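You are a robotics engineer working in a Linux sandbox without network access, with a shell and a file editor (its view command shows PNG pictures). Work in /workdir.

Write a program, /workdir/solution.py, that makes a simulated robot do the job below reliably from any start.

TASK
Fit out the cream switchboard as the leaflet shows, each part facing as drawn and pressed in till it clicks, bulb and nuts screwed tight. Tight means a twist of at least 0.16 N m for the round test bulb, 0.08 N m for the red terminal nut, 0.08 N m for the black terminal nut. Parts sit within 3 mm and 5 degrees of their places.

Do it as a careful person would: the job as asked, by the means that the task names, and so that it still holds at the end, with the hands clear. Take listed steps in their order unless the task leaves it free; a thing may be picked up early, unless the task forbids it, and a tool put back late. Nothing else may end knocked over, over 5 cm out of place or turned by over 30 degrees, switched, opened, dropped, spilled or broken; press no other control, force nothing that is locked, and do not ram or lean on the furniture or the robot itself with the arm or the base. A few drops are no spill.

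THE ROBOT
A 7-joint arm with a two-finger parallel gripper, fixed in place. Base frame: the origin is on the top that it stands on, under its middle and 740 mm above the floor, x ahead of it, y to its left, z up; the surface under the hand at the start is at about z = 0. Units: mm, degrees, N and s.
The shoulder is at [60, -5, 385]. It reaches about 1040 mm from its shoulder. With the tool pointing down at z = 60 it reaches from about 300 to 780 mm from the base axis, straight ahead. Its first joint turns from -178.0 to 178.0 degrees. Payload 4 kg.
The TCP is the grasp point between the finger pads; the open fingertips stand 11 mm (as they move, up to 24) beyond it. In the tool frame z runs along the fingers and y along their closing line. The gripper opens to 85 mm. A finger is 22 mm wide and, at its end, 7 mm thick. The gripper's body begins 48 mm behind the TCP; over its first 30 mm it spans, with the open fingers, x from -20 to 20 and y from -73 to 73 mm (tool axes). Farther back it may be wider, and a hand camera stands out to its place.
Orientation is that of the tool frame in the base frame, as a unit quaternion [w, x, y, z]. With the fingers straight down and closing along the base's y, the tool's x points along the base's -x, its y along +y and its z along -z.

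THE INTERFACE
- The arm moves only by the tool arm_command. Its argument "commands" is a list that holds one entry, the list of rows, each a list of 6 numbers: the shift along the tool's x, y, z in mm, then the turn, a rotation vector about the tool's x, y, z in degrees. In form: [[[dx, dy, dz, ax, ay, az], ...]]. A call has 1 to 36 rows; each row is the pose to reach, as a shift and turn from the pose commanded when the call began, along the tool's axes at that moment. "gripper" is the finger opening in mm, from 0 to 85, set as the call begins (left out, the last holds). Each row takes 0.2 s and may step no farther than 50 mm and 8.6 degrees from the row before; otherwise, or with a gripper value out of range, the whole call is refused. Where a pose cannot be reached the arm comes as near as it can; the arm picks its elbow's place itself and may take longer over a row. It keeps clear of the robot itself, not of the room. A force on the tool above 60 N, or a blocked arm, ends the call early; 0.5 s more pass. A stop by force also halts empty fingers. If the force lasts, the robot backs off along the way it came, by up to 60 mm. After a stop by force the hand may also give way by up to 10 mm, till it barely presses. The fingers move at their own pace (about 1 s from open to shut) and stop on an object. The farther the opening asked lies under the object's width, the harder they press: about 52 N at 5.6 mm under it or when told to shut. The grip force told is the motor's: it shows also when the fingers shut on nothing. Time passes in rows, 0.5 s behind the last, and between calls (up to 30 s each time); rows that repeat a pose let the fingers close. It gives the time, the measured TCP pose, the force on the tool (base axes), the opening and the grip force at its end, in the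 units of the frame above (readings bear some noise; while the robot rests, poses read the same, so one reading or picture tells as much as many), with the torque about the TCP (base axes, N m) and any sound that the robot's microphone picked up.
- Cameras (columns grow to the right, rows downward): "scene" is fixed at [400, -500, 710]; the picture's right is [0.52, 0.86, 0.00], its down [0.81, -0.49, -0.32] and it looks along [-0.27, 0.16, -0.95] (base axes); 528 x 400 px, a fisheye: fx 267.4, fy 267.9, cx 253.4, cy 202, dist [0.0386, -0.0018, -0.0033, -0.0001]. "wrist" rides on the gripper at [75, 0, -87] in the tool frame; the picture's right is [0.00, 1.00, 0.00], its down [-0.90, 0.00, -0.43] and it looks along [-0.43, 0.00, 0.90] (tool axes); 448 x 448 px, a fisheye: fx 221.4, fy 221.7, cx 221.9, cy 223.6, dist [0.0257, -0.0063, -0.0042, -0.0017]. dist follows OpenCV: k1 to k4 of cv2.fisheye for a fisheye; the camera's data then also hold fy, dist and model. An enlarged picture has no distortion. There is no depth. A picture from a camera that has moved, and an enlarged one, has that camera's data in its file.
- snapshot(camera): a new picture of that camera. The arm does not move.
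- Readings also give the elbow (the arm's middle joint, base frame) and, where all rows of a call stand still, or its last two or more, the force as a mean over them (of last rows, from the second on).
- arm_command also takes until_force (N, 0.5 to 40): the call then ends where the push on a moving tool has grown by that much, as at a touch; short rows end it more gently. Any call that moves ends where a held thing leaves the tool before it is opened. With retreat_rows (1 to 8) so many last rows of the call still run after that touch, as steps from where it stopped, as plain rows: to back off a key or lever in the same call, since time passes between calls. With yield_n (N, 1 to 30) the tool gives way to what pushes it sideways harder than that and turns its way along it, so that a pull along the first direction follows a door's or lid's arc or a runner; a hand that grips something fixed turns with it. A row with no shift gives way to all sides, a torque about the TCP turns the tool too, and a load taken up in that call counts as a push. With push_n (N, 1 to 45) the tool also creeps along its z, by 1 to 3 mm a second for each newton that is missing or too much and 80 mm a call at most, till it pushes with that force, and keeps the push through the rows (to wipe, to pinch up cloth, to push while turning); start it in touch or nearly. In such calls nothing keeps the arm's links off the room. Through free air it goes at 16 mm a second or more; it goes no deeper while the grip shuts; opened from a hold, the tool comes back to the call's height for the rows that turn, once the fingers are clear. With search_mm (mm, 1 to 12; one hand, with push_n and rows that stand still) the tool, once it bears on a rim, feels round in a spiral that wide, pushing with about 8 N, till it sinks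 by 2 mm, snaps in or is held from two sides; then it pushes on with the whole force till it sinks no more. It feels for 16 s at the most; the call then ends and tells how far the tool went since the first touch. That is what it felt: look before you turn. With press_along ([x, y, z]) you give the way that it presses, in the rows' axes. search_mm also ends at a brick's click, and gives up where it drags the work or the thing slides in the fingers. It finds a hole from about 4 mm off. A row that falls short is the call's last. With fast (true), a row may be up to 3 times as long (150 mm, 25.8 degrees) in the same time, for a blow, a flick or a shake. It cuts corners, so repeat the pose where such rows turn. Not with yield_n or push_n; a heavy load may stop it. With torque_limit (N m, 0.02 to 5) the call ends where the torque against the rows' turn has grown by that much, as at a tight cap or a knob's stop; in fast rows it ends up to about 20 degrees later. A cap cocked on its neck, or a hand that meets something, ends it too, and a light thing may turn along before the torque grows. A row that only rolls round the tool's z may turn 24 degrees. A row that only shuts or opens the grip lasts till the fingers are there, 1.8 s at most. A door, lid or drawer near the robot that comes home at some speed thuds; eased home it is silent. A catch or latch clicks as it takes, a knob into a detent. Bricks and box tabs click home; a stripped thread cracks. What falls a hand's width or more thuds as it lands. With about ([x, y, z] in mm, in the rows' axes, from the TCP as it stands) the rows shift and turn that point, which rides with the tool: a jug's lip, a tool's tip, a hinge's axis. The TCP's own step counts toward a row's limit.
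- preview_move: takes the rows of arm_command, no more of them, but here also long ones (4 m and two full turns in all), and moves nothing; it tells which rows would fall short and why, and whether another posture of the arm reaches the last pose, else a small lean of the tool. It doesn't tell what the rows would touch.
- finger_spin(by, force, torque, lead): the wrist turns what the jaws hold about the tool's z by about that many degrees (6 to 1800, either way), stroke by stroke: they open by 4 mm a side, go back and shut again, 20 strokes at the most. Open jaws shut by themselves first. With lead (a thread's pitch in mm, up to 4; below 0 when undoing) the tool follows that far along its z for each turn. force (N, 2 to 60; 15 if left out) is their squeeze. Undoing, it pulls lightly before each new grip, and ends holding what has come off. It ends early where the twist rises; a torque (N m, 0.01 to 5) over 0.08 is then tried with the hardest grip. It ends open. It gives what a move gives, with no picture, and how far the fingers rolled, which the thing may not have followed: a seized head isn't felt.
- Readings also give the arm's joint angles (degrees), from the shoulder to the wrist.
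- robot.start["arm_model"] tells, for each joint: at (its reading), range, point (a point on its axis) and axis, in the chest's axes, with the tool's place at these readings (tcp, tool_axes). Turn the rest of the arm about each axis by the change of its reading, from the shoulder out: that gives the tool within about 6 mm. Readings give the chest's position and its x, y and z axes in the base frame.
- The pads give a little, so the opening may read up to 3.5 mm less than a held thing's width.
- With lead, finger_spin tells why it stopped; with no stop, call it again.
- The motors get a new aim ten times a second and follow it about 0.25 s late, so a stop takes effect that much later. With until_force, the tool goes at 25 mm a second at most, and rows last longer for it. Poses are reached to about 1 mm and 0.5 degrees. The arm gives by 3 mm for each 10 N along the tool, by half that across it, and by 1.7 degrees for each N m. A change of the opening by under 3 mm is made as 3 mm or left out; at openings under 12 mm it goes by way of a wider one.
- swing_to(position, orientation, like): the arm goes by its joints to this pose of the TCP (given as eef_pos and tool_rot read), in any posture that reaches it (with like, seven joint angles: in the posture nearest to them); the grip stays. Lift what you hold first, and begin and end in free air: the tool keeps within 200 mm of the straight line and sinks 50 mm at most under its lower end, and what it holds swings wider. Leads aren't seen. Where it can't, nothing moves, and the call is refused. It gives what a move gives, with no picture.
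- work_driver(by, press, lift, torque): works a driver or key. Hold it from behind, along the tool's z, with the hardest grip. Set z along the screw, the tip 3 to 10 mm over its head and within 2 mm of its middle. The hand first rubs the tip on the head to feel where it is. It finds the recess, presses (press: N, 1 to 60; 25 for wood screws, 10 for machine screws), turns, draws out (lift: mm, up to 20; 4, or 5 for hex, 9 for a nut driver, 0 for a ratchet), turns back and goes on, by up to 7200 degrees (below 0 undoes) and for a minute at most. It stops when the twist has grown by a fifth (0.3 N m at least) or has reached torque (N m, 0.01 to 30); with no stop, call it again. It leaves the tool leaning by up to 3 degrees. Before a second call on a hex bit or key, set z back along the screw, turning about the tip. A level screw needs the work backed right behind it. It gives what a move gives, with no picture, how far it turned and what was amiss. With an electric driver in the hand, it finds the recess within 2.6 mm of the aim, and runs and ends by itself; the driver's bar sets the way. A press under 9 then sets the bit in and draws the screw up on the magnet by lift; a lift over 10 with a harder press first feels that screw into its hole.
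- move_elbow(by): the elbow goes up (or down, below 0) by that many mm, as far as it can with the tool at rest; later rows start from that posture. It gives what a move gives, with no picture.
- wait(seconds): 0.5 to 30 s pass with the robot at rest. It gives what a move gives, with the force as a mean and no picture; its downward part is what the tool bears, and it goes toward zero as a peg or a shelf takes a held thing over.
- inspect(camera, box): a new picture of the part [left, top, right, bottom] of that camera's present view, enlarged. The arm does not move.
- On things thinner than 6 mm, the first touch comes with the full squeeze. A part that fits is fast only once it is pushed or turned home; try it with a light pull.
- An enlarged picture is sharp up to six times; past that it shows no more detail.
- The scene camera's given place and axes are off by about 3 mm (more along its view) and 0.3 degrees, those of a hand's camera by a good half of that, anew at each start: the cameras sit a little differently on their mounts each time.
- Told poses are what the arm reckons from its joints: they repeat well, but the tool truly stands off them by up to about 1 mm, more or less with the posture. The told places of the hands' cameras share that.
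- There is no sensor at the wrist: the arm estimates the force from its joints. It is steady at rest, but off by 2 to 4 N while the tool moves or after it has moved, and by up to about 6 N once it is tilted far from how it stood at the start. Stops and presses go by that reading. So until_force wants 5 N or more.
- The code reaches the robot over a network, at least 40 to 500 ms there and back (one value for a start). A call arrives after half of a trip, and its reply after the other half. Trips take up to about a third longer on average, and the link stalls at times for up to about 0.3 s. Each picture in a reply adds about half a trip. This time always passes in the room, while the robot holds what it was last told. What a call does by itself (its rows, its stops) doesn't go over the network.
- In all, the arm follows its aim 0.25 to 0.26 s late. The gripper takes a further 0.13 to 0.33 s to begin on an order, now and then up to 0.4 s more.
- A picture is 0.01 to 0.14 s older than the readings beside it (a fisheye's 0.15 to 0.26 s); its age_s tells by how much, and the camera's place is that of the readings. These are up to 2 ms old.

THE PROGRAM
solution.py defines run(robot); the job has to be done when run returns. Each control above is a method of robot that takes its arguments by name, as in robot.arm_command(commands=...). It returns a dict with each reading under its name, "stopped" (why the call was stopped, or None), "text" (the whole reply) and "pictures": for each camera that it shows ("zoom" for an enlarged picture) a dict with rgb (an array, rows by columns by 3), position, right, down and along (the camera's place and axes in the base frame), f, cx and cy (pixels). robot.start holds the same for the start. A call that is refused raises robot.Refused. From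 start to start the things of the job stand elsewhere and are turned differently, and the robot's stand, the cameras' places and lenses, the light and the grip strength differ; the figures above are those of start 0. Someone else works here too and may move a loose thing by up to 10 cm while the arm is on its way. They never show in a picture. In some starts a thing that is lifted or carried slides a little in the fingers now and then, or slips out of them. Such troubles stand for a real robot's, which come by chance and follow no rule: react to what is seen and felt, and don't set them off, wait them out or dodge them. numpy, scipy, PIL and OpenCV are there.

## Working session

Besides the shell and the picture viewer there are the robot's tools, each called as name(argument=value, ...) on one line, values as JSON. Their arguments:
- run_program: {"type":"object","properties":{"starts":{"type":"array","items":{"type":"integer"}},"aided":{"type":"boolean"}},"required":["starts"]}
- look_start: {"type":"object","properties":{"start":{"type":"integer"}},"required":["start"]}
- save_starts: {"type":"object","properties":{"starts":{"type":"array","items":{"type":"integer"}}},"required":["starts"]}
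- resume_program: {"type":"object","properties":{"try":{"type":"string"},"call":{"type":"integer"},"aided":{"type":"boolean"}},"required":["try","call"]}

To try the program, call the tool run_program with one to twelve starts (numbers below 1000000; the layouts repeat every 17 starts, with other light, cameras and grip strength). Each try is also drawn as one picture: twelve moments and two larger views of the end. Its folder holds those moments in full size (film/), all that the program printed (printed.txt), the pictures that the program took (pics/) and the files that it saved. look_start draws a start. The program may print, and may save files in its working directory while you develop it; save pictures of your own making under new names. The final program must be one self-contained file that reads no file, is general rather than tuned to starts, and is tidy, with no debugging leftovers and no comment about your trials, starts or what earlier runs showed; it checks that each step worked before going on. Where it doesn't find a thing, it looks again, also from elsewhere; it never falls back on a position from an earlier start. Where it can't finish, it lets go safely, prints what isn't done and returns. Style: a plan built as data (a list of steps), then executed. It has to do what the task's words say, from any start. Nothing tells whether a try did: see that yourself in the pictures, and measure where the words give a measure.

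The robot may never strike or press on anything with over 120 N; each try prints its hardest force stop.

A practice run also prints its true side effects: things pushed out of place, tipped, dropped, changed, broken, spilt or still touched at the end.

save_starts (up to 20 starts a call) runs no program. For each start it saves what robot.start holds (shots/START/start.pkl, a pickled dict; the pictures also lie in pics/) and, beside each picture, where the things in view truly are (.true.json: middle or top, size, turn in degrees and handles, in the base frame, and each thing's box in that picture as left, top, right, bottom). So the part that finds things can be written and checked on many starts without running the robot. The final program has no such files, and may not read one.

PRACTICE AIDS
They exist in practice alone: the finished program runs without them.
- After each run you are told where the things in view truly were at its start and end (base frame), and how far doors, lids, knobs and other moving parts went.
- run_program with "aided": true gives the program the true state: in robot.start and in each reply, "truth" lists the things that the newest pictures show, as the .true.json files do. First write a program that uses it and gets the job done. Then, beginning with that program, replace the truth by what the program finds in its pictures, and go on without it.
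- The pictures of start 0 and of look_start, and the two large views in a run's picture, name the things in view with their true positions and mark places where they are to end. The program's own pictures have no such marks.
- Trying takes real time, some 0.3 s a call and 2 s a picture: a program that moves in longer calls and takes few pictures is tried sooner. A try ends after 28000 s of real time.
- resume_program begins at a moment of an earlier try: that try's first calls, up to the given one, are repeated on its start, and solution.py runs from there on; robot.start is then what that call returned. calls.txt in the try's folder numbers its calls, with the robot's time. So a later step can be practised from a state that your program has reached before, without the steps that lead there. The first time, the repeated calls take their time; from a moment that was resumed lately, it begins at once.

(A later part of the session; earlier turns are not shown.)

```bash
cd /workdir && cat src/a_geom.py src/b_models.py
```

```text
"""Fit out the cream switchboard as its leaflet shows.

The parts are known as sets of convex solids.  They are found and measured by fitting these models to enlarged
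pictures of the hand camera; grasps and arm paths are planned against what was seen.  Units: mm, degrees, N, s.
Board frame and part frames: x to the right and y to the far side as on the leaflet, z up, origin in the seating face.
"""
import functools
import itertools
from dataclasses import dataclass, replace

import cv2
import numpy as np
from scipy.spatial import ConvexHull
from scipy.spatial.transform import Rotation

# ---------------------------------------------------------------------------------------------------------------------
# Poses, solids and cameras
# ---------------------------------------------------------------------------------------------------------------------

X, Y, Z = np.eye(3)


def unit(v):
    return v / np.maximum(np.linalg.norm(v, axis=-1, keepdims=True), 1e-12)


def shift(x=0.0, y=0.0, z=0.0):
    pose = np.eye(4)
    pose[:3, 3] = x, y, z
    return pose


def turn(axis, degrees=1.0):
    pose = np.eye(4)
    pose[:3, :3] = Rotation.from_rotvec(np.asarray(axis, float) * degrees, degrees=True).as_matrix()
    return pose


def frame(x, y, z, origin):
    pose = np.eye(4)
    pose[:3] = np.column_stack([x, y, z, origin])
    return pose


def inverse(pose):
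    back = np.swapaxes(pose, -1, -2).copy()
    back[..., 3, :3] = 0
    back[..., :3, 3] = -np.einsum("...ji,...j->...i", pose[..., :3, :3], pose[..., :3, 3])
    return back


def apply(pose, points):
    """The points under one pose or under a stack of poses."""
    points = np.asarray(points, float)
    origin = pose[..., :3, 3]
    return points @ np.swapaxes(pose[..., :3, :3], -1, -2) + (origin[..., None, :] if points.ndim > 1 else origin)


def rotvec(pose):
    return Rotation.from_matrix(pose[:3, :3]).as_rotvec(degrees=True)


def heading(pose):
    return np.degrees(np.arctan2(pose[1, 0], pose[0, 0]))


def angle(a, b):
    return np.degrees(np.arccos(np.clip(unit(a) @ unit(b), -1, 1)))


def moved(pose, twist, pivot):
    """The pose shifted by twist[:3] and turned by twist[3:] about the pivot."""
    return shift(*(pivot + twist[:3])) @ turn(twist[3:]) @ shift(*-pivot) @ pose


class Solid:
    """The convex hull of some points, grown by a bevel radius."""

    def __init__(self, paint, points, bevel=0.0):
        self.paint, self.points, self.bevel = paint, np.asarray(points, float), bevel
        planes = ConvexHull(self.points).equations
        self.planes = planes[np.unique(planes.round(4), axis=0, return_index=True)[1]] - [0, 0, 0, bevel]
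        self.low, self.high = self.points.min(0) - bevel, self.points.max(0) + bevel

    def placed(self, pose):
        return Solid(self.paint, apply(pose, self.points), self.bevel)

    def entry(self, eye, rays):
        """For each ray from the eye: the multiple of it at which it enters (inf if never)."""
        entry = np.full(len(rays), np.inf)
        middle = (self.low + self.high) / 2 - eye
        near = middle @ middle - (unit(rays) @ middle) ** 2 < np.sum((self.high - self.low) ** 2) / 4
        slope = rays[near] @ self.planes[:, :3].T
        reach = -(self.planes[:, :3] @ eye + self.planes[:, 3]) / np.where(np.abs(slope) < 1e-12, 1e-12, slope)
        enter = np.where(slope < 0, reach, 0).max(1)
        leave = np.where(slope >= 0, reach, np.inf).min(1)
        entry[near] = np.where(enter < leave, enter, np.inf)
        return entry


def block(paint, width, length, z0, z1, bevel=0.0, at=(0, 0)):
    half = np.array([width, length, z1 - z0]) / 2 - bevel
    corners = np.array(list(itertools.product((-1, 1), repeat=3))) * half
    return Solid(paint, corners + [*at, (z0 + z1) / 2], bevel)


def lathe(paint, profile, at=(0, 0), sides=24):
    """A round solid from (diameter, height) pairs."""
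    around = np.linspace(0, 2 * np.pi, sides, endpoint=False)
    grow = 1 / (1 + np.cos(np.pi / sides))
    return Solid(paint, [[at[0] + grow * d * np.cos(a), at[1] + grow * d * np.sin(a), z] for d, z in profile for a in around])


def rod(paint, diameter, z0, z1, at=(0, 0)):
    return lathe(paint, [(diameter, z0), (diameter, z1)], at)


def cast(solids, eye, rays):
    """For each ray: where it first meets a solid (as a multiple of the ray), and which one (-1 for none)."""
    entries = np.array([solid.entry(eye, rays) for solid in solids] + [np.full(len(rays), np.inf)])
    first = entries.min(0)
    return first, np.where(np.isfinite(first), entries.argmin(0), -1)


class View:
    """An enlarged picture: a pinhole camera whose pose has the axes right, down and along."""

    def __init__(self, picture, pose):
        self.pose, self.f, self.centre = pose, picture["f"], np.array([picture["cx"], picture["cy"]])
        self.rgb = np.asarray(picture["rgb"], np.float32)
        self.smooth = cv2.GaussianBlur(self.rgb, (0, 0), 0.8)
        self.size = np.array(self.rgb.shape[1::-1])

    @property
    def eye(self):
        return self.pose[:3, 3]

    def project(self, points):
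        local = (points - self.eye) @ self.pose[:3, :3]
        return self.centre + self.f * local[..., :2] / np.maximum(local[..., 2:], 1e-3)

    def rays(self, pixels):
        flat = (pixels - self.centre) / self.f
        return np.concatenate([flat, np.ones_like(flat[..., :1])], -1) @ self.pose[:3, :3].T

    def shows(self, pixels, margin=2):
        return np.all((pixels >= margin) & (pixels <= self.size - 1 - margin), -1)

    def scale(self, point):
        """Pixels per mm at the point."""
        return self.f / max((point - self.eye) @ self.pose[:3, 2], 1.0)


def sample(image, pixels):
    """Bilinear values of the image at an array of (column, row) pairs."""
    flat = pixels.reshape(-1, 2).astype(np.float32)
    padded = np.zeros((-(-max(len(flat), 1) // 1024) * 1024, 2), np.float32)
    padded[:len(flat)] = flat
    values = cv2.remap(image, padded.reshape(-1, 1024, 2), None, cv2.INTER_LINEAR, borderMode=cv2.BORDER_REPLICATE)
    return values.reshape((-1,) + image.shape[2:])[:len(flat)].reshape(pixels.shape[:-1] + image.shape[2:])


# ---------------------------------------------------------------------------------------------------------------------
# The things of the job
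# ---------------------------------------------------------------------------------------------------------------------

def peg(paint, width, length, depth=14.0):
    """The chamfered body under a part's plate."""
    levels = ((0, 0), (0, 2 - depth), (1.3, -depth))
    return Solid(paint, [[sx * (width / 2 - inset), sy * (length / 2 - inset), z]
                         for inset, z in levels for sx in (-1, 1) for sy in (-1, 1)])


def screws(z, places):
    return [lathe("steel", [(4.4, z), (2.5, z + 0.6)], at, 12) for at in places]


def cap(diameter, middle, top, lowest=0.0):
    """The profile of an ellipsoid from the latitude `lowest` up."""
    latitudes = np.radians(np.linspace(lowest, 84, 8))
    return list(zip(diameter * np.cos(latitudes), middle + (top - middle) * np.sin(latitudes)))


def rocker(paint, width, length, mark, mark_width):
    tilted = shift(z=15.6) @ turn(X, 7)
    return [block(paint, width, length, -7, 0, 1.2).placed(tilted),
            block(mark, mark_width, 6, 0, 0.1, at=(0, 8.4)).placed(tilted)]


def module(paint, width):
    """Plate, body and screws of a part of the front row."""
    return [block(paint, width, 54, 0, 11, 2), peg("grey", width - 6, 44), *screws(11, [(0, -21.8), (0, 21.8)])]


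def socket(paint):
    holes = [rod("hole", d, 16, 16.05, at) for d, at in zip((7.8, 5.8, 5.8), PINS)]
    return [block(paint, 50, 50, 0, 16), peg("grey", 42, 42), *holes, *screws(16, [(-19, 12), (19, 12)])]


def terminal(paint):
    return [block(paint, 20, 20, 0, 10, 2), peg("grey", 14, 14), rod("brass", 5.4, 10, 22)]


def nut(paint):
    return [lathe(paint, [(18.4, 0), (18.4, 18), (16.4, 19)])]


@dataclass
class Grip:
    """Two opposite faces for the pads: `axes` has the closing line as y; `patch` samples the faces, as (x, z)."""
    axes: np.ndarray
    width: float
    patch: np.ndarray


def lattice(low, high, pitch):
    lines = [np.linspace(a, b, int(np.ceil((b - a) / pitch)) + 1) for a, b in zip(low, high)]
    return np.stack(np.meshgrid(*lines, indexing="ij"), -1).reshape(-1, len(lines))


def flat_grips(plate):
    width, length, height = plate.high - plate.low
    inset = plate.bevel
    return [Grip(turn(Z, spin), across, lattice((inset - along / 2, inset), (along / 2 - inset, height - inset), 1.0))
            for spin, across, along in ((0, length, width), (90, width, length))]


def round_grips(diameter, z0, z1, spins=(0,)):
    return [Grip(turn(Z, spin), diameter, lattice((-1, z0), (1, z1), 1.0)) for spin in spins]


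@dataclass(eq=False)
class Kind:
    """A sort of part.  It looks the same after a turn by 360 / `folds` degrees; `torque` is set if it screws on."""
    name: str
    solids: list
    folds: int = 1
    grips: list = None
    entry: float = 14.0
    torque: float = 0.0
    pitch: float = 0.0
    leans: tuple = (0,)

    def __post_init__(self):
        self.grips = self.grips or flat_grips(self.solids[0])
        self.spins = np.array([turn(Z, 360 * k / self.folds) for k in range(self.folds)])
        self.corners = np.concatenate([(solid.points + solid.bevel * way) for solid in self.solids
                                       for way in (np.vstack([np.eye(3), -np.eye(3)]) if solid.bevel else [0])])
        self.middle = (self.corners.min(0) + self.corners.max(0)) / 2
        self.radius = np.linalg.norm(self.corners - self.middle, axis=1).max()
        ups = []
        for way in [Z, -Z] + [apply(turn(np.cross(side, Z), lean), side) for lean in self.leans for side in (X, -X, Y, -Y)]:
            if all(np.abs(apply(self.spins, way) - up).max(1).min() > 0.01 for up in ups):
                ups.append(way)
        self.rests = [self.resting(up) for up in ups]

    def resting(self, up):
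        """Its pose on a level top, with the direction `up` upward and its middle over the origin."""
        side = unit(np.cross(up, Z)) if abs(up[2]) < 0.999 else X
        rest = inverse(frame(side, np.cross(up, side), up, self.middle))
        return shift(z=-apply(rest, self.corners)[:, 2].min()) @ rest


PINS = ((0, 12.5), (-9.5, -9.5), (9.5, -9.5))
ROUND = 12

REGULATOR = Kind("fan regulator", [block("silver", 50, 50, 0, 12, 2), peg("grey", 42, 42),
                                   block("blue", 26, 5, 12, 12.1, at=(0, -20)), rod("steel", 6, 12, 23)])
BLACK_SOCKET = Kind("black socket", socket("black"))
WHITE_SOCKET = Kind("white socket", socket("white"))
HOLDER = Kind("bulb holder", [block("brown", 50, 50, 0, 9, 2), peg("grey", 42, 42),
                              lathe("brown", [(37, 9), (37, 28), (35, 29)]), rod("hole", 28.5, 29, 29.05),
                              *screws(9, itertools.product((-19.4, 19.4), repeat=2))], 4)
BLACK_TERMINAL = Kind("black terminal", terminal("black"), 4)
RED_TERMINAL = Kind("red terminal", terminal("red"), 4)
PIANO = Kind("piano switch", module("white", 23) + rocker("white", 14.6, 28.3, "red", 11))
PILOT = Kind("pilot lamp", module("black", 23) + [lathe("orange", [(14, 11)] + cap(14, 12.5, 19))], 2)
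FUSE_BASE = Kind("fuse base", [block("white", 30, 58, 0, 14), peg("white", 24, 44), block("shade", 15.2, 37.2, 14, 14.05),
                               *screws(14, [(0, -24.4), (0, 24.4)])], 2)
MAIN = Kind("main switch", module("black", 36) + rocker("red", 28, 30.5, "white", 24))
NIGHT_LAMP = Kind("night lamp", [block("white", 40, 44, 0, 18, 4), lathe("green", [(30, 18)] + cap(33.5, 22, 33.5)),
                                 *[lathe("brass", [(d, 0), (d, -13), (d - 2, -14)], at, 12) for d, at in zip((7, 4.8, 4.8), PINS)]])
BULB = Kind("test bulb", [lathe("white", [(26.6, 3.6)] + cap(45, 30.5, 53, -24)), rod("white", 26.6, 0, 3.6),
                          lathe("steel", [(25.8, 0), (25.8, -14), (17, -19)])],
            ROUND, round_grips(45, 28.5, 32.5), entry=19, torque=0.16, pitch=3.6, leans=(12.3,))
BLACK_NUT = Kind("black nut", nut("black"), ROUND, round_grips(18.4, 1, 18), entry=12, torque=0.08, pitch=1.0)
RED_NUT = Kind("red nut", nut("red"), ROUND, round_grips(18.4, 1, 18), entry=12, torque=0.08, pitch=1.0)
KNOB = Kind("regulator knob", [lathe("blue", [(24.5, 0), (24.5, 16), (22.5, 17)]), block("white", 1.8, 9, 17, 17.1, at=(0, 6))],
            grips=round_grips(24.5, 1, 16, range(0, 180, 30)), entry=11)
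CARRIER = Kind("fuse carrier", [block("white", 20, 46, 0, 17, 3), peg("brass", 14, 36, 10), block("blue", 10, 22, 17, 17.1)],
               2, entry=10)


@dataclass
class Step:
    """One part of the leaflet: where its seat is on the board, and the size of its cut-out if it goes into one."""
    kind: Kind
    x: float
    y: float
    z: float = 0.0
    cutout: tuple = None


PLAN = [
    Step(REGULATOR, 122, 40, cutout=(43.2, 43.2)),
    Step(BLACK_SOCKET, 58, 40, cutout=(43.2, 43.2)),
    Step(WHITE_SOCKET, -6, 40, cutout=(43.2, 43.2)),
    Step(HOLDER, -72, 40, cutout=(43.2, 43.2)),
    Step(BLACK_TERMINAL, -135, 16, cutout=(15.2, 15.2)),
    Step(RED_TERMINAL, -135, 66, cutout=(15.2, 15.2)),
    Step(PIANO, 127, -54, cutout=(18.2, 45.2)),
    Step(PIANO, 89, -54, cutout=(18.2, 45.2)),
    Step(PIANO, 51, -54, cutout=(18.2, 45.2)),
    Step(PIANO, 13, -54, cutout=(18.2, 45.2)),
    Step(PILOT, -27, -54, cutout=(18.2, 45.2)),
    Step(FUSE_BASE, -71, -54, cutout=(25.2, 45.2)),
    Step(MAIN, -122, -54, cutout=(31.2, 45.2)),
    Step(NIGHT_LAMP, -6, 40, 16),
    Step(BULB, -72, 40, 29),
    Step(BLACK_NUT, -135, 16, 10),
    Step(RED_NUT, -135, 66, 10),
    Step(KNOB, 122, 40, 12),
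    Step(CARRIER, -71, -54, 14),
]
KINDS = list(dict.fromkeys(step.kind for step in PLAN))

BOARD_TOP = 45.0
RACK_TOP = 22.5
BOARD = [block("cream", 320, 190, 0, BOARD_TOP), block("steel", 366, 22, 0, 5)]
BOARD += [block("hole", *step.cutout, BOARD_TOP, BOARD_TOP + 0.05, at=(step.x, step.y)) for step in PLAN if step.cutout]
RACK = [block("wood", 220, 55, 0, RACK_TOP), rod("hole", 27.5, RACK_TOP, RACK_TOP + 0.05, (-75, 0)),
        *[block("hole", width, length, RACK_TOP, RACK_TOP + 0.05, at=(x, 0))
          for x, width, length in ((-20, 15.2, 15.2), (25, 15.2, 15.2), (80, 27.2, 28))]]
LEAFLET = [Solid("white", [[x, y, z] for x in (-212, 212) for y, z in ((-4, 0), (-4, 12), (133, 278), (145, 278), (200, 0))])]
ROBOT = [block("robot", 206, 350, 0, 101, at=(18, 45)), rod("robot", 218, 0, 73), rod("robot", 104, 0, 430, (60, 0)),
         rod("robot", 90, 0, 125, (-52, 170)), rod("robot", 46, 0, 900, (-52, 170))]
TABLE = [block("table", 4000, 4000, -100, 0)]
WALLS = [block("wall", 4000, 400, -100, 2000, at=(0, 690)), block("wall", 400, 4000, -100, 2000, at=(-950, 0))]


@dataclass(eq=False)
class Thing:
    """Solids at a pose; `doubt` is by how much it may stand out beyond them."""
    solids: list
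    pose: np.ndarray
    doubt: float = 0.0
    kind: Kind = None

    def bulk(self):
        return [solid for solid in self.solids if (solid.high - solid.low).min() > 1]

    def bounds(self):
        low, high = np.min([s.low for s in self.solids], 0), np.max([s.high for s in self.solids], 0)
        middle, half = apply(self.pose, (low + high) / 2), np.abs(self.pose[:3, :3]) @ (high - low) / 2 + self.doubt
        return middle - half, middle + half


def finger_tip(gap):
    """How far the fingertips stand beyond the TCP."""
    return np.sqrt(57.5 ** 2 - (gap / 2 - 5.7) ** 2) - 33


def prism(half_width, outline):
    return Solid("hand", [[x, y, z] for x in (-half_width, half_width) for y, z in outline])


def finger_solids(gap):
    """Pad, claw, inner link and outer links of both fingers, in the tool frame."""
    y, z = gap / 2, finger_tip(gap)
    knee = apply(turn(Z, 0.54 * (85 - gap) - 6.8), 31.7 * X)[:2] + (30.6, -83.5)
    finger = [prism(11, [(y, z), (y + 7, z), (y + 7, z - 38), (y, z - 38)]),
              prism(7.5, [(y + 7, z - 6), (y + 11.5, z - 6), (y + 13.8, z - 12), (y + 14.5, z - 42), (y + 7, z - 42)]),
              prism(14.5, [(y + 1, z - 38), (y + 13, z - 38), (y + 30, z - 45), (y + 31, z - 55), (y + 1, z - 50)]),
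              prism(19, [(y + 1, z - 59), (y + 13, z - 55), (20, -82), (7, -80)]),
              prism(14.5, [(y + 20, z - 50), (y + 31, z - 48), knee + (7, 1), knee + (2, -7), (30, -90)])]
    return finger + [solid.placed(turn(Z, 180)) for solid in finger]


PALM = [prism(12, [(-21, -47), (21, -47), (-42, -82), (42, -82), (-42, -101), (42, -101)]),
        rod("hand", 78, -215, -100), rod("hand", 100, -355, -215), block("hand", 28, 40, -121, -83, at=(-44, 0))]
CAMERA_MOUNT = [block("hand", 27, 27, -26, 1).placed(shift(75, 0, -87) @ turn(Y, -25.5)),
                block("hand", 40, 12, -127, -103, at=(55, 0)), block("hand", 55, 92, -174, -134, at=(62, 0))]
```

```bash
cd /workdir && cat src/d_plan.py src/e_arm.py
```

```text
# ---------------------------------------------------------------------------------------------------------------------
# Kinematics and planning
# ---------------------------------------------------------------------------------------------------------------------

SHOULDER = np.array([60.0, 0.0, 385.0])
UPPER_ARM, FOREARM, WRIST_TO_TCP = 420.8, 314.4, 309.5
JOINT_LOW = np.array([-175, -126, -175, 2, -175, -117, -175.0])
JOINT_HIGH = np.array([175, 126, 175, 145, 175, 117, 175.0])
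SWIVELS = np.array([0, -15, 15, -30, 30.0])
STEEPEST_TILT = 68.0
HOVER = 60.0


def about(axis, radians):
    """Turns about the y (1) or z (2) axis, for an array of angles."""
    i, j = (axis + 1) % 3, (axis + 2) % 3
    turns = np.zeros(np.shape(radians) + (3, 3))
    turns[..., axis, axis] = 1
    turns[..., i, i] = turns[..., j, j] = np.cos(radians)
    turns[..., j, i], turns[..., i, j] = np.sin(radians), -np.sin(radians)
    return turns


def forward(joints):
    """Elbow, wrist and tool pose for the joint angles."""
    q = np.radians(joints)
    upper = about(2, q[0]) @ about(1, q[1])
    fore = upper @ about(2, -q[2]) @ about(1, q[3])
    hand = fore @ about(2, -q[4]) @ about(1, q[5]) @ about(2, np.pi - q[6])
    elbow = SHOULDER + UPPER_ARM * upper[:, 2]
    wrist = elbow + FOREARM * fore[:, 2]
    return elbow, wrist, frame(*hand.T, wrist + WRIST_TO_TCP * hand[:, 2])


def postures(tools):
    """Joint angles for each tool pose: one set for each swivel of the elbow and each side of the wrist."""
    reach = (tools[:, :3, 3] - WRIST_TO_TCP * tools[:, :3, 2] - SHOULDER)[:, None]
    distance = np.linalg.norm(reach, axis=-1, keepdims=True)
    along = (distance ** 2 + UPPER_ARM ** 2 - FOREARM ** 2) / (2 * distance)
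    side = unit(np.cross(Z, reach))
    swivel = np.radians(SWIVELS)[:, None]
    outward = np.cos(swivel) * np.cross(unit(reach), side) + np.sin(swivel) * side
    elbow = along * unit(reach) + np.sqrt(np.maximum(UPPER_ARM ** 2 - along ** 2, 0)) * outward
    q1, q2 = np.arctan2(elbow[..., 1], elbow[..., 0]), np.arccos(np.clip(elbow[..., 2] / UPPER_ARM, -1, 1))
    back = np.sum(elbow[..., :2] * reach[..., :2], -1) < 0
    q1, q2 = q1 - np.pi * np.sign(q1) * back, np.where(back, -q2, q2)
    upper = about(2, q1) @ about(1, q2)
    fore = np.einsum("...ji,...j->...i", upper, reach - elbow)
    q3 = -np.arctan2(fore[..., 1], fore[..., 0])
    bend = (distance[..., 0] ** 2 - UPPER_ARM ** 2 - FOREARM ** 2) / (2 * UPPER_ARM * FOREARM)
    q4 = np.arccos(np.clip(bend, -1, 1)) + 0 * q1
    hand = np.swapaxes(upper @ about(2, -q3) @ about(1, q4), -1, -2) @ tools[:, None, :3, :3]
    q5, q6 = -np.arctan2(hand[..., 1, 2], hand[..., 0, 2]), np.arccos(np.clip(hand[..., 2, 2], -1, 1))
    q7 = -np.arctan2(-hand[..., 2, 1], hand[..., 2, 0])
    sides = [np.stack([q1, q2, q3, q4, q5 + flip, q6 * np.cos(flip), q7 + flip], -1) for flip in (0, np.pi)]
    return (np.degrees(np.concatenate(sides, 1)) + 180) % 360 - 180


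def strain(joints):
    """A cost for each posture of `postures`; it grows near limits and singular postures and is infinite beyond."""
    margin = np.minimum(joints - JOINT_LOW, JOINT_HIGH - joints)
    wanted = np.array([20, 15, 20, 6, 30, 12, 30])
    cost = 3 * np.sum(np.maximum(1 - margin / wanted, 0) ** 2, -1) + np.abs(np.tile(SWIVELS, 2)) / 25
    cost += 0.5 * np.maximum(1 - np.abs(joints[..., 5]) / 15, 0) + 2 * np.maximum(1 - joints[..., 3] / 45, 0)
    return np.where(np.all(margin > wanted / 4, -1) & (joints[..., 3] > 15), cost, np.inf)


def ease(tools, rise=HOVER):
    """For each tool pose: the cost of working there and up to `rise` above it, and the best posture at that height."""
    levels = np.array([postures(shift(z=z) @ tools) for z in (0, rise / 2, rise)])
    jump = np.abs(np.diff(levels, axis=0)).max((0, -1))
    cost = strain(levels).max(0) + np.where(jump < 45, jump / 45, np.inf)
    best = cost.argmin(1)
    return cost.min(1), levels[-1, np.arange(len(tools)), best]


def skin(solid, pitch):
    """Points on the surface of a solid, about `pitch` apart."""
    points = [solid.points]
    for corners in solid.points[ConvexHull(solid.points).simplices]:
        steps = int(np.linalg.norm(corners - np.roll(corners, 1, 0), axis=1).max() / pitch) + 1
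        weights = [(i, j, steps - i - j) for i in range(steps + 1) for j in range(steps + 1 - i)]
        points.append(np.array(weights) @ corners / steps)
    points = np.concatenate(points)
    return points[np.unique(np.floor(points / pitch * 1.3), axis=0, return_index=True)[1]]


def balls(points, radius):
    return np.column_stack([points, np.full(len(points), radius)])


BODY_BALLS = np.concatenate([balls(skin(solid, 14), 4) for solid in PALM + CAMERA_MOUNT])


@functools.lru_cache(None)
def hand_balls(gap):
    """The hand as small balls (x, y, z, radius); the radius holds the doubt about its shape."""
    return np.concatenate([BODY_BALLS] + [balls(skin(solid, 4), 0) if k % 5 < 2 else balls(skin(solid, 9), 2)
                                          for k, solid in enumerate(finger_solids(gap))])


def placed_balls(pose, cloud):
    return np.column_stack([apply(pose, cloud[:, :3]), cloud[:, 3]])


def arm_balls(joints):
    elbow, wrist, _ = forward(joints)
    return balls(np.concatenate([np.linspace(SHOULDER, elbow, 10)[5:], np.linspace(elbow, wrist, 8)]), 52)


def clearance(cloud, things, enough=30.0):
    """The least distance between the balls and the things, counted up to `enough`."""
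    least = enough
    for thing in things:
        low, high = thing.bounds()
        reach = cloud[:, 3:] + least
        near = cloud[np.all((cloud[:, :3] > low - reach) & (cloud[:, :3] < high + reach), 1)]
        if len(near):
            local = apply(inverse(thing.pose), near[:, :3])
            for solid in thing.bulk():
                outside = (local @ solid.planes[:, :3].T + solid.planes[:, 3]).max(1)
                least = min(least, (outside - near[:, 3]).min() - thing.doubt)
    return least


@dataclass
class Hold:
    """A way to hold a part: the tool's pose in the part's frame, and the part's width between the pads."""
    tool: np.ndarray
    width: float
    cost: float

    @property
    def opening(self):
        return min(round(self.width) + 9, 85)


def holds(kind, sources, goals, floor_at_source, floor_at_goal):
    """The firm holds in which the hand stays over both floors with the part at a source and at a goal."""
    ends = [(np.unique(poses[:, 2].round(3), axis=0), floor) for poses, floor in ((sources, floor_at_source), (goals, floor_at_goal))]
    found = []
    for grip, lean in itertools.product(kind.grips, np.arange(0, 360, 6)):
        axes = grip.axes @ turn(Y, 180 + lean)
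        if any((rows[:, :3] @ axes[:3, 2]).min() > -np.cos(np.radians(STEEPEST_TILT)) for rows, _ in ends):
            continue
        patch = apply(inverse(turn(Y, 180 + lean)), np.insert(grip.patch, 1, 0, axis=1))[:, [0, 2]]
        middle = patch.mean(0)
        tips = lattice((middle[0] - 9, patch[:, 1].min()), (middle[0] + 9, patch[:, 1].max() + 9), 1.0)
        inside = np.minimum(11 - np.abs(patch[:, 0] - tips[:, :1]), tips[:, 1:] - patch[:, 1])
        cover = np.clip(inside - 0.5, 0, 1.5) / 1.5
        area = np.maximum(cover.sum(1), 1e-6)
        off_centre = np.linalg.norm(cover @ patch / area[:, None] - middle, axis=1)
        cost = 1.2 * np.sqrt(min(len(patch), 170) / area) + off_centre / 6 + np.abs(tips[:, 0] - middle[0]) / 12
        cost += np.maximum(3 - inside.max(1), 0)
        for rows, floor in ends:
            steepest = rows[(rows[:, :3] @ axes[:3, 2]).argmin()] @ axes
            room = (tips @ steepest[[0, 2]] + steepest[3] - floor
                    - 11 * abs(steepest[0]) - (grip.width / 2 + 7) * abs(steepest[1]))
            cost += np.where(room > 1.2, 0.4 * np.maximum(3 - room, 0), np.inf)
        deepest = tips[cost.argmin(), 1]
        for limit in (np.inf, deepest - 2.5):
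            limited = np.where(tips[:, 1] < limit, cost, np.inf)
            k = limited.argmin()
            if limited[k] < 6:
                tool = axes @ shift(tips[k, 0], 0, tips[k, 1] - finger_tip(grip.width))
                found += [Hold(tool @ turn(Z, spin), grip.width, limited[k]) for spin in (0, 180)]
    return found


@dataclass
class Stand:
    """A pose of the tool at work, the pose of the part there, and the arm's posture when it hovers above."""
    tool: np.ndarray
    part: np.ndarray
    joints: np.ndarray
    cost: float


def crowding(tool, joints, opening, things):
    """A cost for how near the hand and the arm come to things when the hand goes down to this pose."""
    cloud = hand_balls(opening)
    room = min(clearance(placed_balls(tool, cloud), things, 10),
               clearance(placed_balls(shift(z=HOVER / 2) @ tool, BODY_BALLS), things, 10),
               clearance(arm_balls(joints), things, 10))
    return 6 / room - 0.6 if room > 0.7 else np.inf


def stands(options, poses):
    """For each hold, the ways to stand at one of the part's poses, cheapest first and not yet checked for room."""
    tools = poses[None] @ np.array([hold.tool for hold in options])[:, None]
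    tilt = np.degrees(np.arccos(np.clip(-tools[..., 2, 2], -1, 1)))
    level = tilt < STEEPEST_TILT + 0.5
    cost, joints = np.full(tilt.shape, np.inf), np.zeros(tilt.shape + (7,))
    cost[level], joints[level] = ease(tools[level])
    cost += (tilt / 60) ** 2
    return [[Stand(tools[h, k], poses[k], joints[h, k], cost[h, k]) for k in np.argsort(cost[h]) if np.isfinite(cost[h, k])]
            for h in range(len(options))]


def roomiest(candidates, opening, things, limit):
    """The best of the stands once their room is counted, if it costs less than the limit."""
    best = None
    for stand in candidates:
        if stand.cost >= limit:
            break
        cost = stand.cost + crowding(stand.tool, stand.joints, opening, things)
        if cost < limit:
            best, limit = replace(stand, cost=cost), cost
    return best


@dataclass
class Carry:
    hold: Hold
    pick: Stand
    put: Stand
    cost: float


def plan_carry(kind, pose, goals, floors, things_at_source, things_at_goal, limit=14.0):
    """The best way to take a part from its pose to one of the goals in one hold."""
    sources = pose @ kind.spins
    options = holds(kind, sources, goals, *floors)
    if not options:
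        return None
    trials = [(hold.cost + picks[0].cost + puts[0].cost, hold, picks, puts)
              for hold, picks, puts in zip(options, stands(options, sources), stands(options, goals)) if picks and puts]
    best = None
    for least, hold, picks, puts in sorted(trials, key=lambda trial: trial[0]):
        if least >= limit - 0.15:
            break
        put = roomiest(puts, hold.opening, things_at_goal, limit - hold.cost - picks[0].cost)
        pick = put and roomiest(picks, hold.opening, things_at_source, limit - hold.cost - put.cost)
        if pick:
            limit = hold.cost + pick.cost + put.cost
            best = Carry(hold, pick, put, limit)
    return best


def swing_is_free(start, end, cloud, things, margin):
    """Whether a swing by the joints keeps its margin; near its two ends it may be as close as it is there."""
    steps = int(np.abs(end - start).max() / 3) + 3
    path = np.linspace(start, end, steps)
    tools = np.array([forward(joints)[2] for joints in path])

    def room(k):
        return clearance(np.concatenate([placed_balls(tools[k], cloud), arm_balls(path[k])]), things, margin)

    at_ends = np.array([room(0), room(-1)])
    for k in np.argsort(np.abs(np.arange(steps) - steps / 2))[:-2]:
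        travelled = np.linalg.norm(tools[[0, -1], :3, 3] - tools[k, :3, 3], axis=1)
        if room(k) < min(margin, (at_ends - 1 + travelled / 8).min()):
            return False
    return True


def ways_out(joints):
    """Chains of postures that lead from this one up into free air: straight up, then toward an upright arm."""
    tool = forward(joints)[2]
    chain = [joints]
    for rise in (50, 120, 200):
        options = postures((shift(z=rise) @ tool)[None])[0]
        jump = np.where(np.isfinite(strain(options)), np.abs(options - chain[-1]).max(1), np.inf)
        if jump.min() > 45:
            break
        chain.append(options[jump.argmin()])
    bearing = np.degrees(np.arctan2(*(tool[:3, 3] - SHOULDER)[1::-1]))
    upright = np.array([np.clip(bearing, -125, 85), 0, 0, 100, 0, 80, joints[6]])
    chains = [chain[:k + 1] for k in range(len(chain))]
    return chains + [way + [way[-1] + share * (upright - way[-1])] for way in (chains[0], chains[-1]) for share in (0.3, 1)]


def plan_route(start, end, cloud, things):
    """Postures to swing through: straight to the end if that is free, else by way of higher ones."""
    @functools.lru_cache(None)
    def free(a, b, margin):
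        return swing_is_free(np.array(a), np.array(b), cloud, things, margin)

    routes = [out + back[::-1] for out in ways_out(start) for back in ways_out(end)]
    routes.sort(key=lambda route: np.sum(np.abs(np.diff(route, axis=0)).max(1) + 15))
    for margin, route in itertools.product((24, 10), routes):
        if all(free(tuple(a), tuple(b), margin) for a, b in zip(route, route[1:])):
            return route[1:]
    return None


# ---------------------------------------------------------------------------------------------------------------------
# The arm and its camera
# ---------------------------------------------------------------------------------------------------------------------

class Setback(Exception):
    """A step did not go as planned; the job looks again and tries anew."""


def tool_pose(reading):
    pose = shift(*reading["eef_pos"])
    pose[:3, :3] = Rotation.from_quat(np.roll(reading["tool_rot"], -1)).as_matrix()
    return pose


def camera_pose(picture):
    pose = frame(picture["right"], picture["down"], picture["along"], picture["position"])
    pose[:3, :3] = Rotation.from_matrix(pose[:3, :3]).as_matrix()
    return pose


class Arm:
    def __init__(self, robot):
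        self.robot, self.sounds = robot, []
        self.note(robot.start)
        self.lens = robot.start["pictures"].get("wrist") or robot.snapshot(camera="wrist")["pictures"]["wrist"]
        self.mount = inverse(self.pose) @ camera_pose(self.lens)
        self.mount_error = np.eye(4)

    def note(self, reply):
        self.reply, self.pose = reply, tool_pose(reply)
        self.joints, self.gap = np.array(reply["joint angles"], float), reply["finger_gap"]
        self.force = np.array(reply.get("mean force", reply["wrist_force"]), float)
        if reply.get("heard"):
            self.sounds.append(str(reply["heard"]))
        return reply["stopped"]

    def send(self, rows, **options):
        return self.note(self.robot.arm_command(commands=[np.asarray(rows, float).tolist()], **options))

    def stay(self, rows=1, **options):
        return self.send(np.zeros((rows, 6)), **options)

    def rest(self):
        self.note(self.robot.wait(seconds=0.5))

    def grip(self, opening):
        self.stay(gripper=float(np.clip(opening, 0, 85)))

    def glide(self, target, step=25.0, **options):
        """Moves the tool straight to the target; tells why it stopped short, if it did."""
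        change = inverse(self.pose) @ target
        twist = np.concatenate([change[:3, 3], rotvec(change)])
        count = int(np.clip(np.ceil(max(np.linalg.norm(twist[:3]) / step, np.linalg.norm(twist[3:]) / 5)), 1, 35))
        return self.send(np.minimum(np.arange(1, count + 2) / count, 1)[:, None] * twist, **options)

    def miss(self, target):
        change = inverse(self.pose) @ target
        return max(np.linalg.norm(change[:3, 3]), np.linalg.norm(rotvec(change)))

    def reach(self, target, within=2.0, **options):
        """Glides to the target, and again while it is off by more than `within` mm or degrees."""
        for _ in range(5):
            if self.glide(target, **options) and self.miss(target) > 2:
                raise Setback(f"the arm was stopped ({self.reply['stopped']})")
            if self.miss(target) < within:
                return
        if self.miss(target) > 2:
            raise Setback("the arm fell short")

    def swing(self, joints):
        """Swings to a posture in hops that are short enough to follow the straight way of the joints."""
        start = self.joints
        hops = int(np.ceil(max(np.abs((joints - start) / [50, 40, 50, 50, 65, 65, 200]).max(), 0.1)))
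        for goal in np.linspace(start, joints, hops + 1)[1:]:
            self.hop(goal)

    def hop(self, joints):
        tool = forward(joints)[2]
        quaternion = np.roll(Rotation.from_matrix(tool[:3, :3]).as_quat(), 1)
        try:
            reply = self.robot.swing_to(position=tool[:3, 3].tolist(), orientation=quaternion.tolist(), like=joints.tolist())
        except self.robot.Refused as refusal:
            if np.abs(joints - self.joints).max() < 10:
                raise Setback(f"a swing was refused ({refusal})") from None
            self.hop((self.joints + joints) / 2)
            return self.hop(joints)
        if self.note(reply):
            raise Setback(f"a swing was stopped ({reply['stopped']})")

    def look(self, points):
        """An enlarged picture of the hand camera that takes in these points; None if they are out of its view."""
        local = apply(inverse(self.pose @ self.mount), points)
        off_axis = np.arctan2(np.linalg.norm(local[:, :2], axis=1), local[:, 2])
        bent = off_axis * np.polyval([*self.lens["dist"][::-1], 1], off_axis ** 2)
        pixels = unit(local[:, :2]) * bent[:, None] * (self.lens["f"], self.lens["fy"]) + (self.lens["cx"], self.lens["cy"])
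        box = np.clip(np.concatenate([pixels.min(0), pixels.max(0)]), 30, 417).round().astype(int)
        if off_axis.min() > 1 or min(box[2:] - box[:2]) < 16:
            return None
        picture = self.robot.inspect(camera="wrist", box=box.tolist())["pictures"]["zoom"]
        return View(picture, camera_pose(picture) @ self.mount_error)
```

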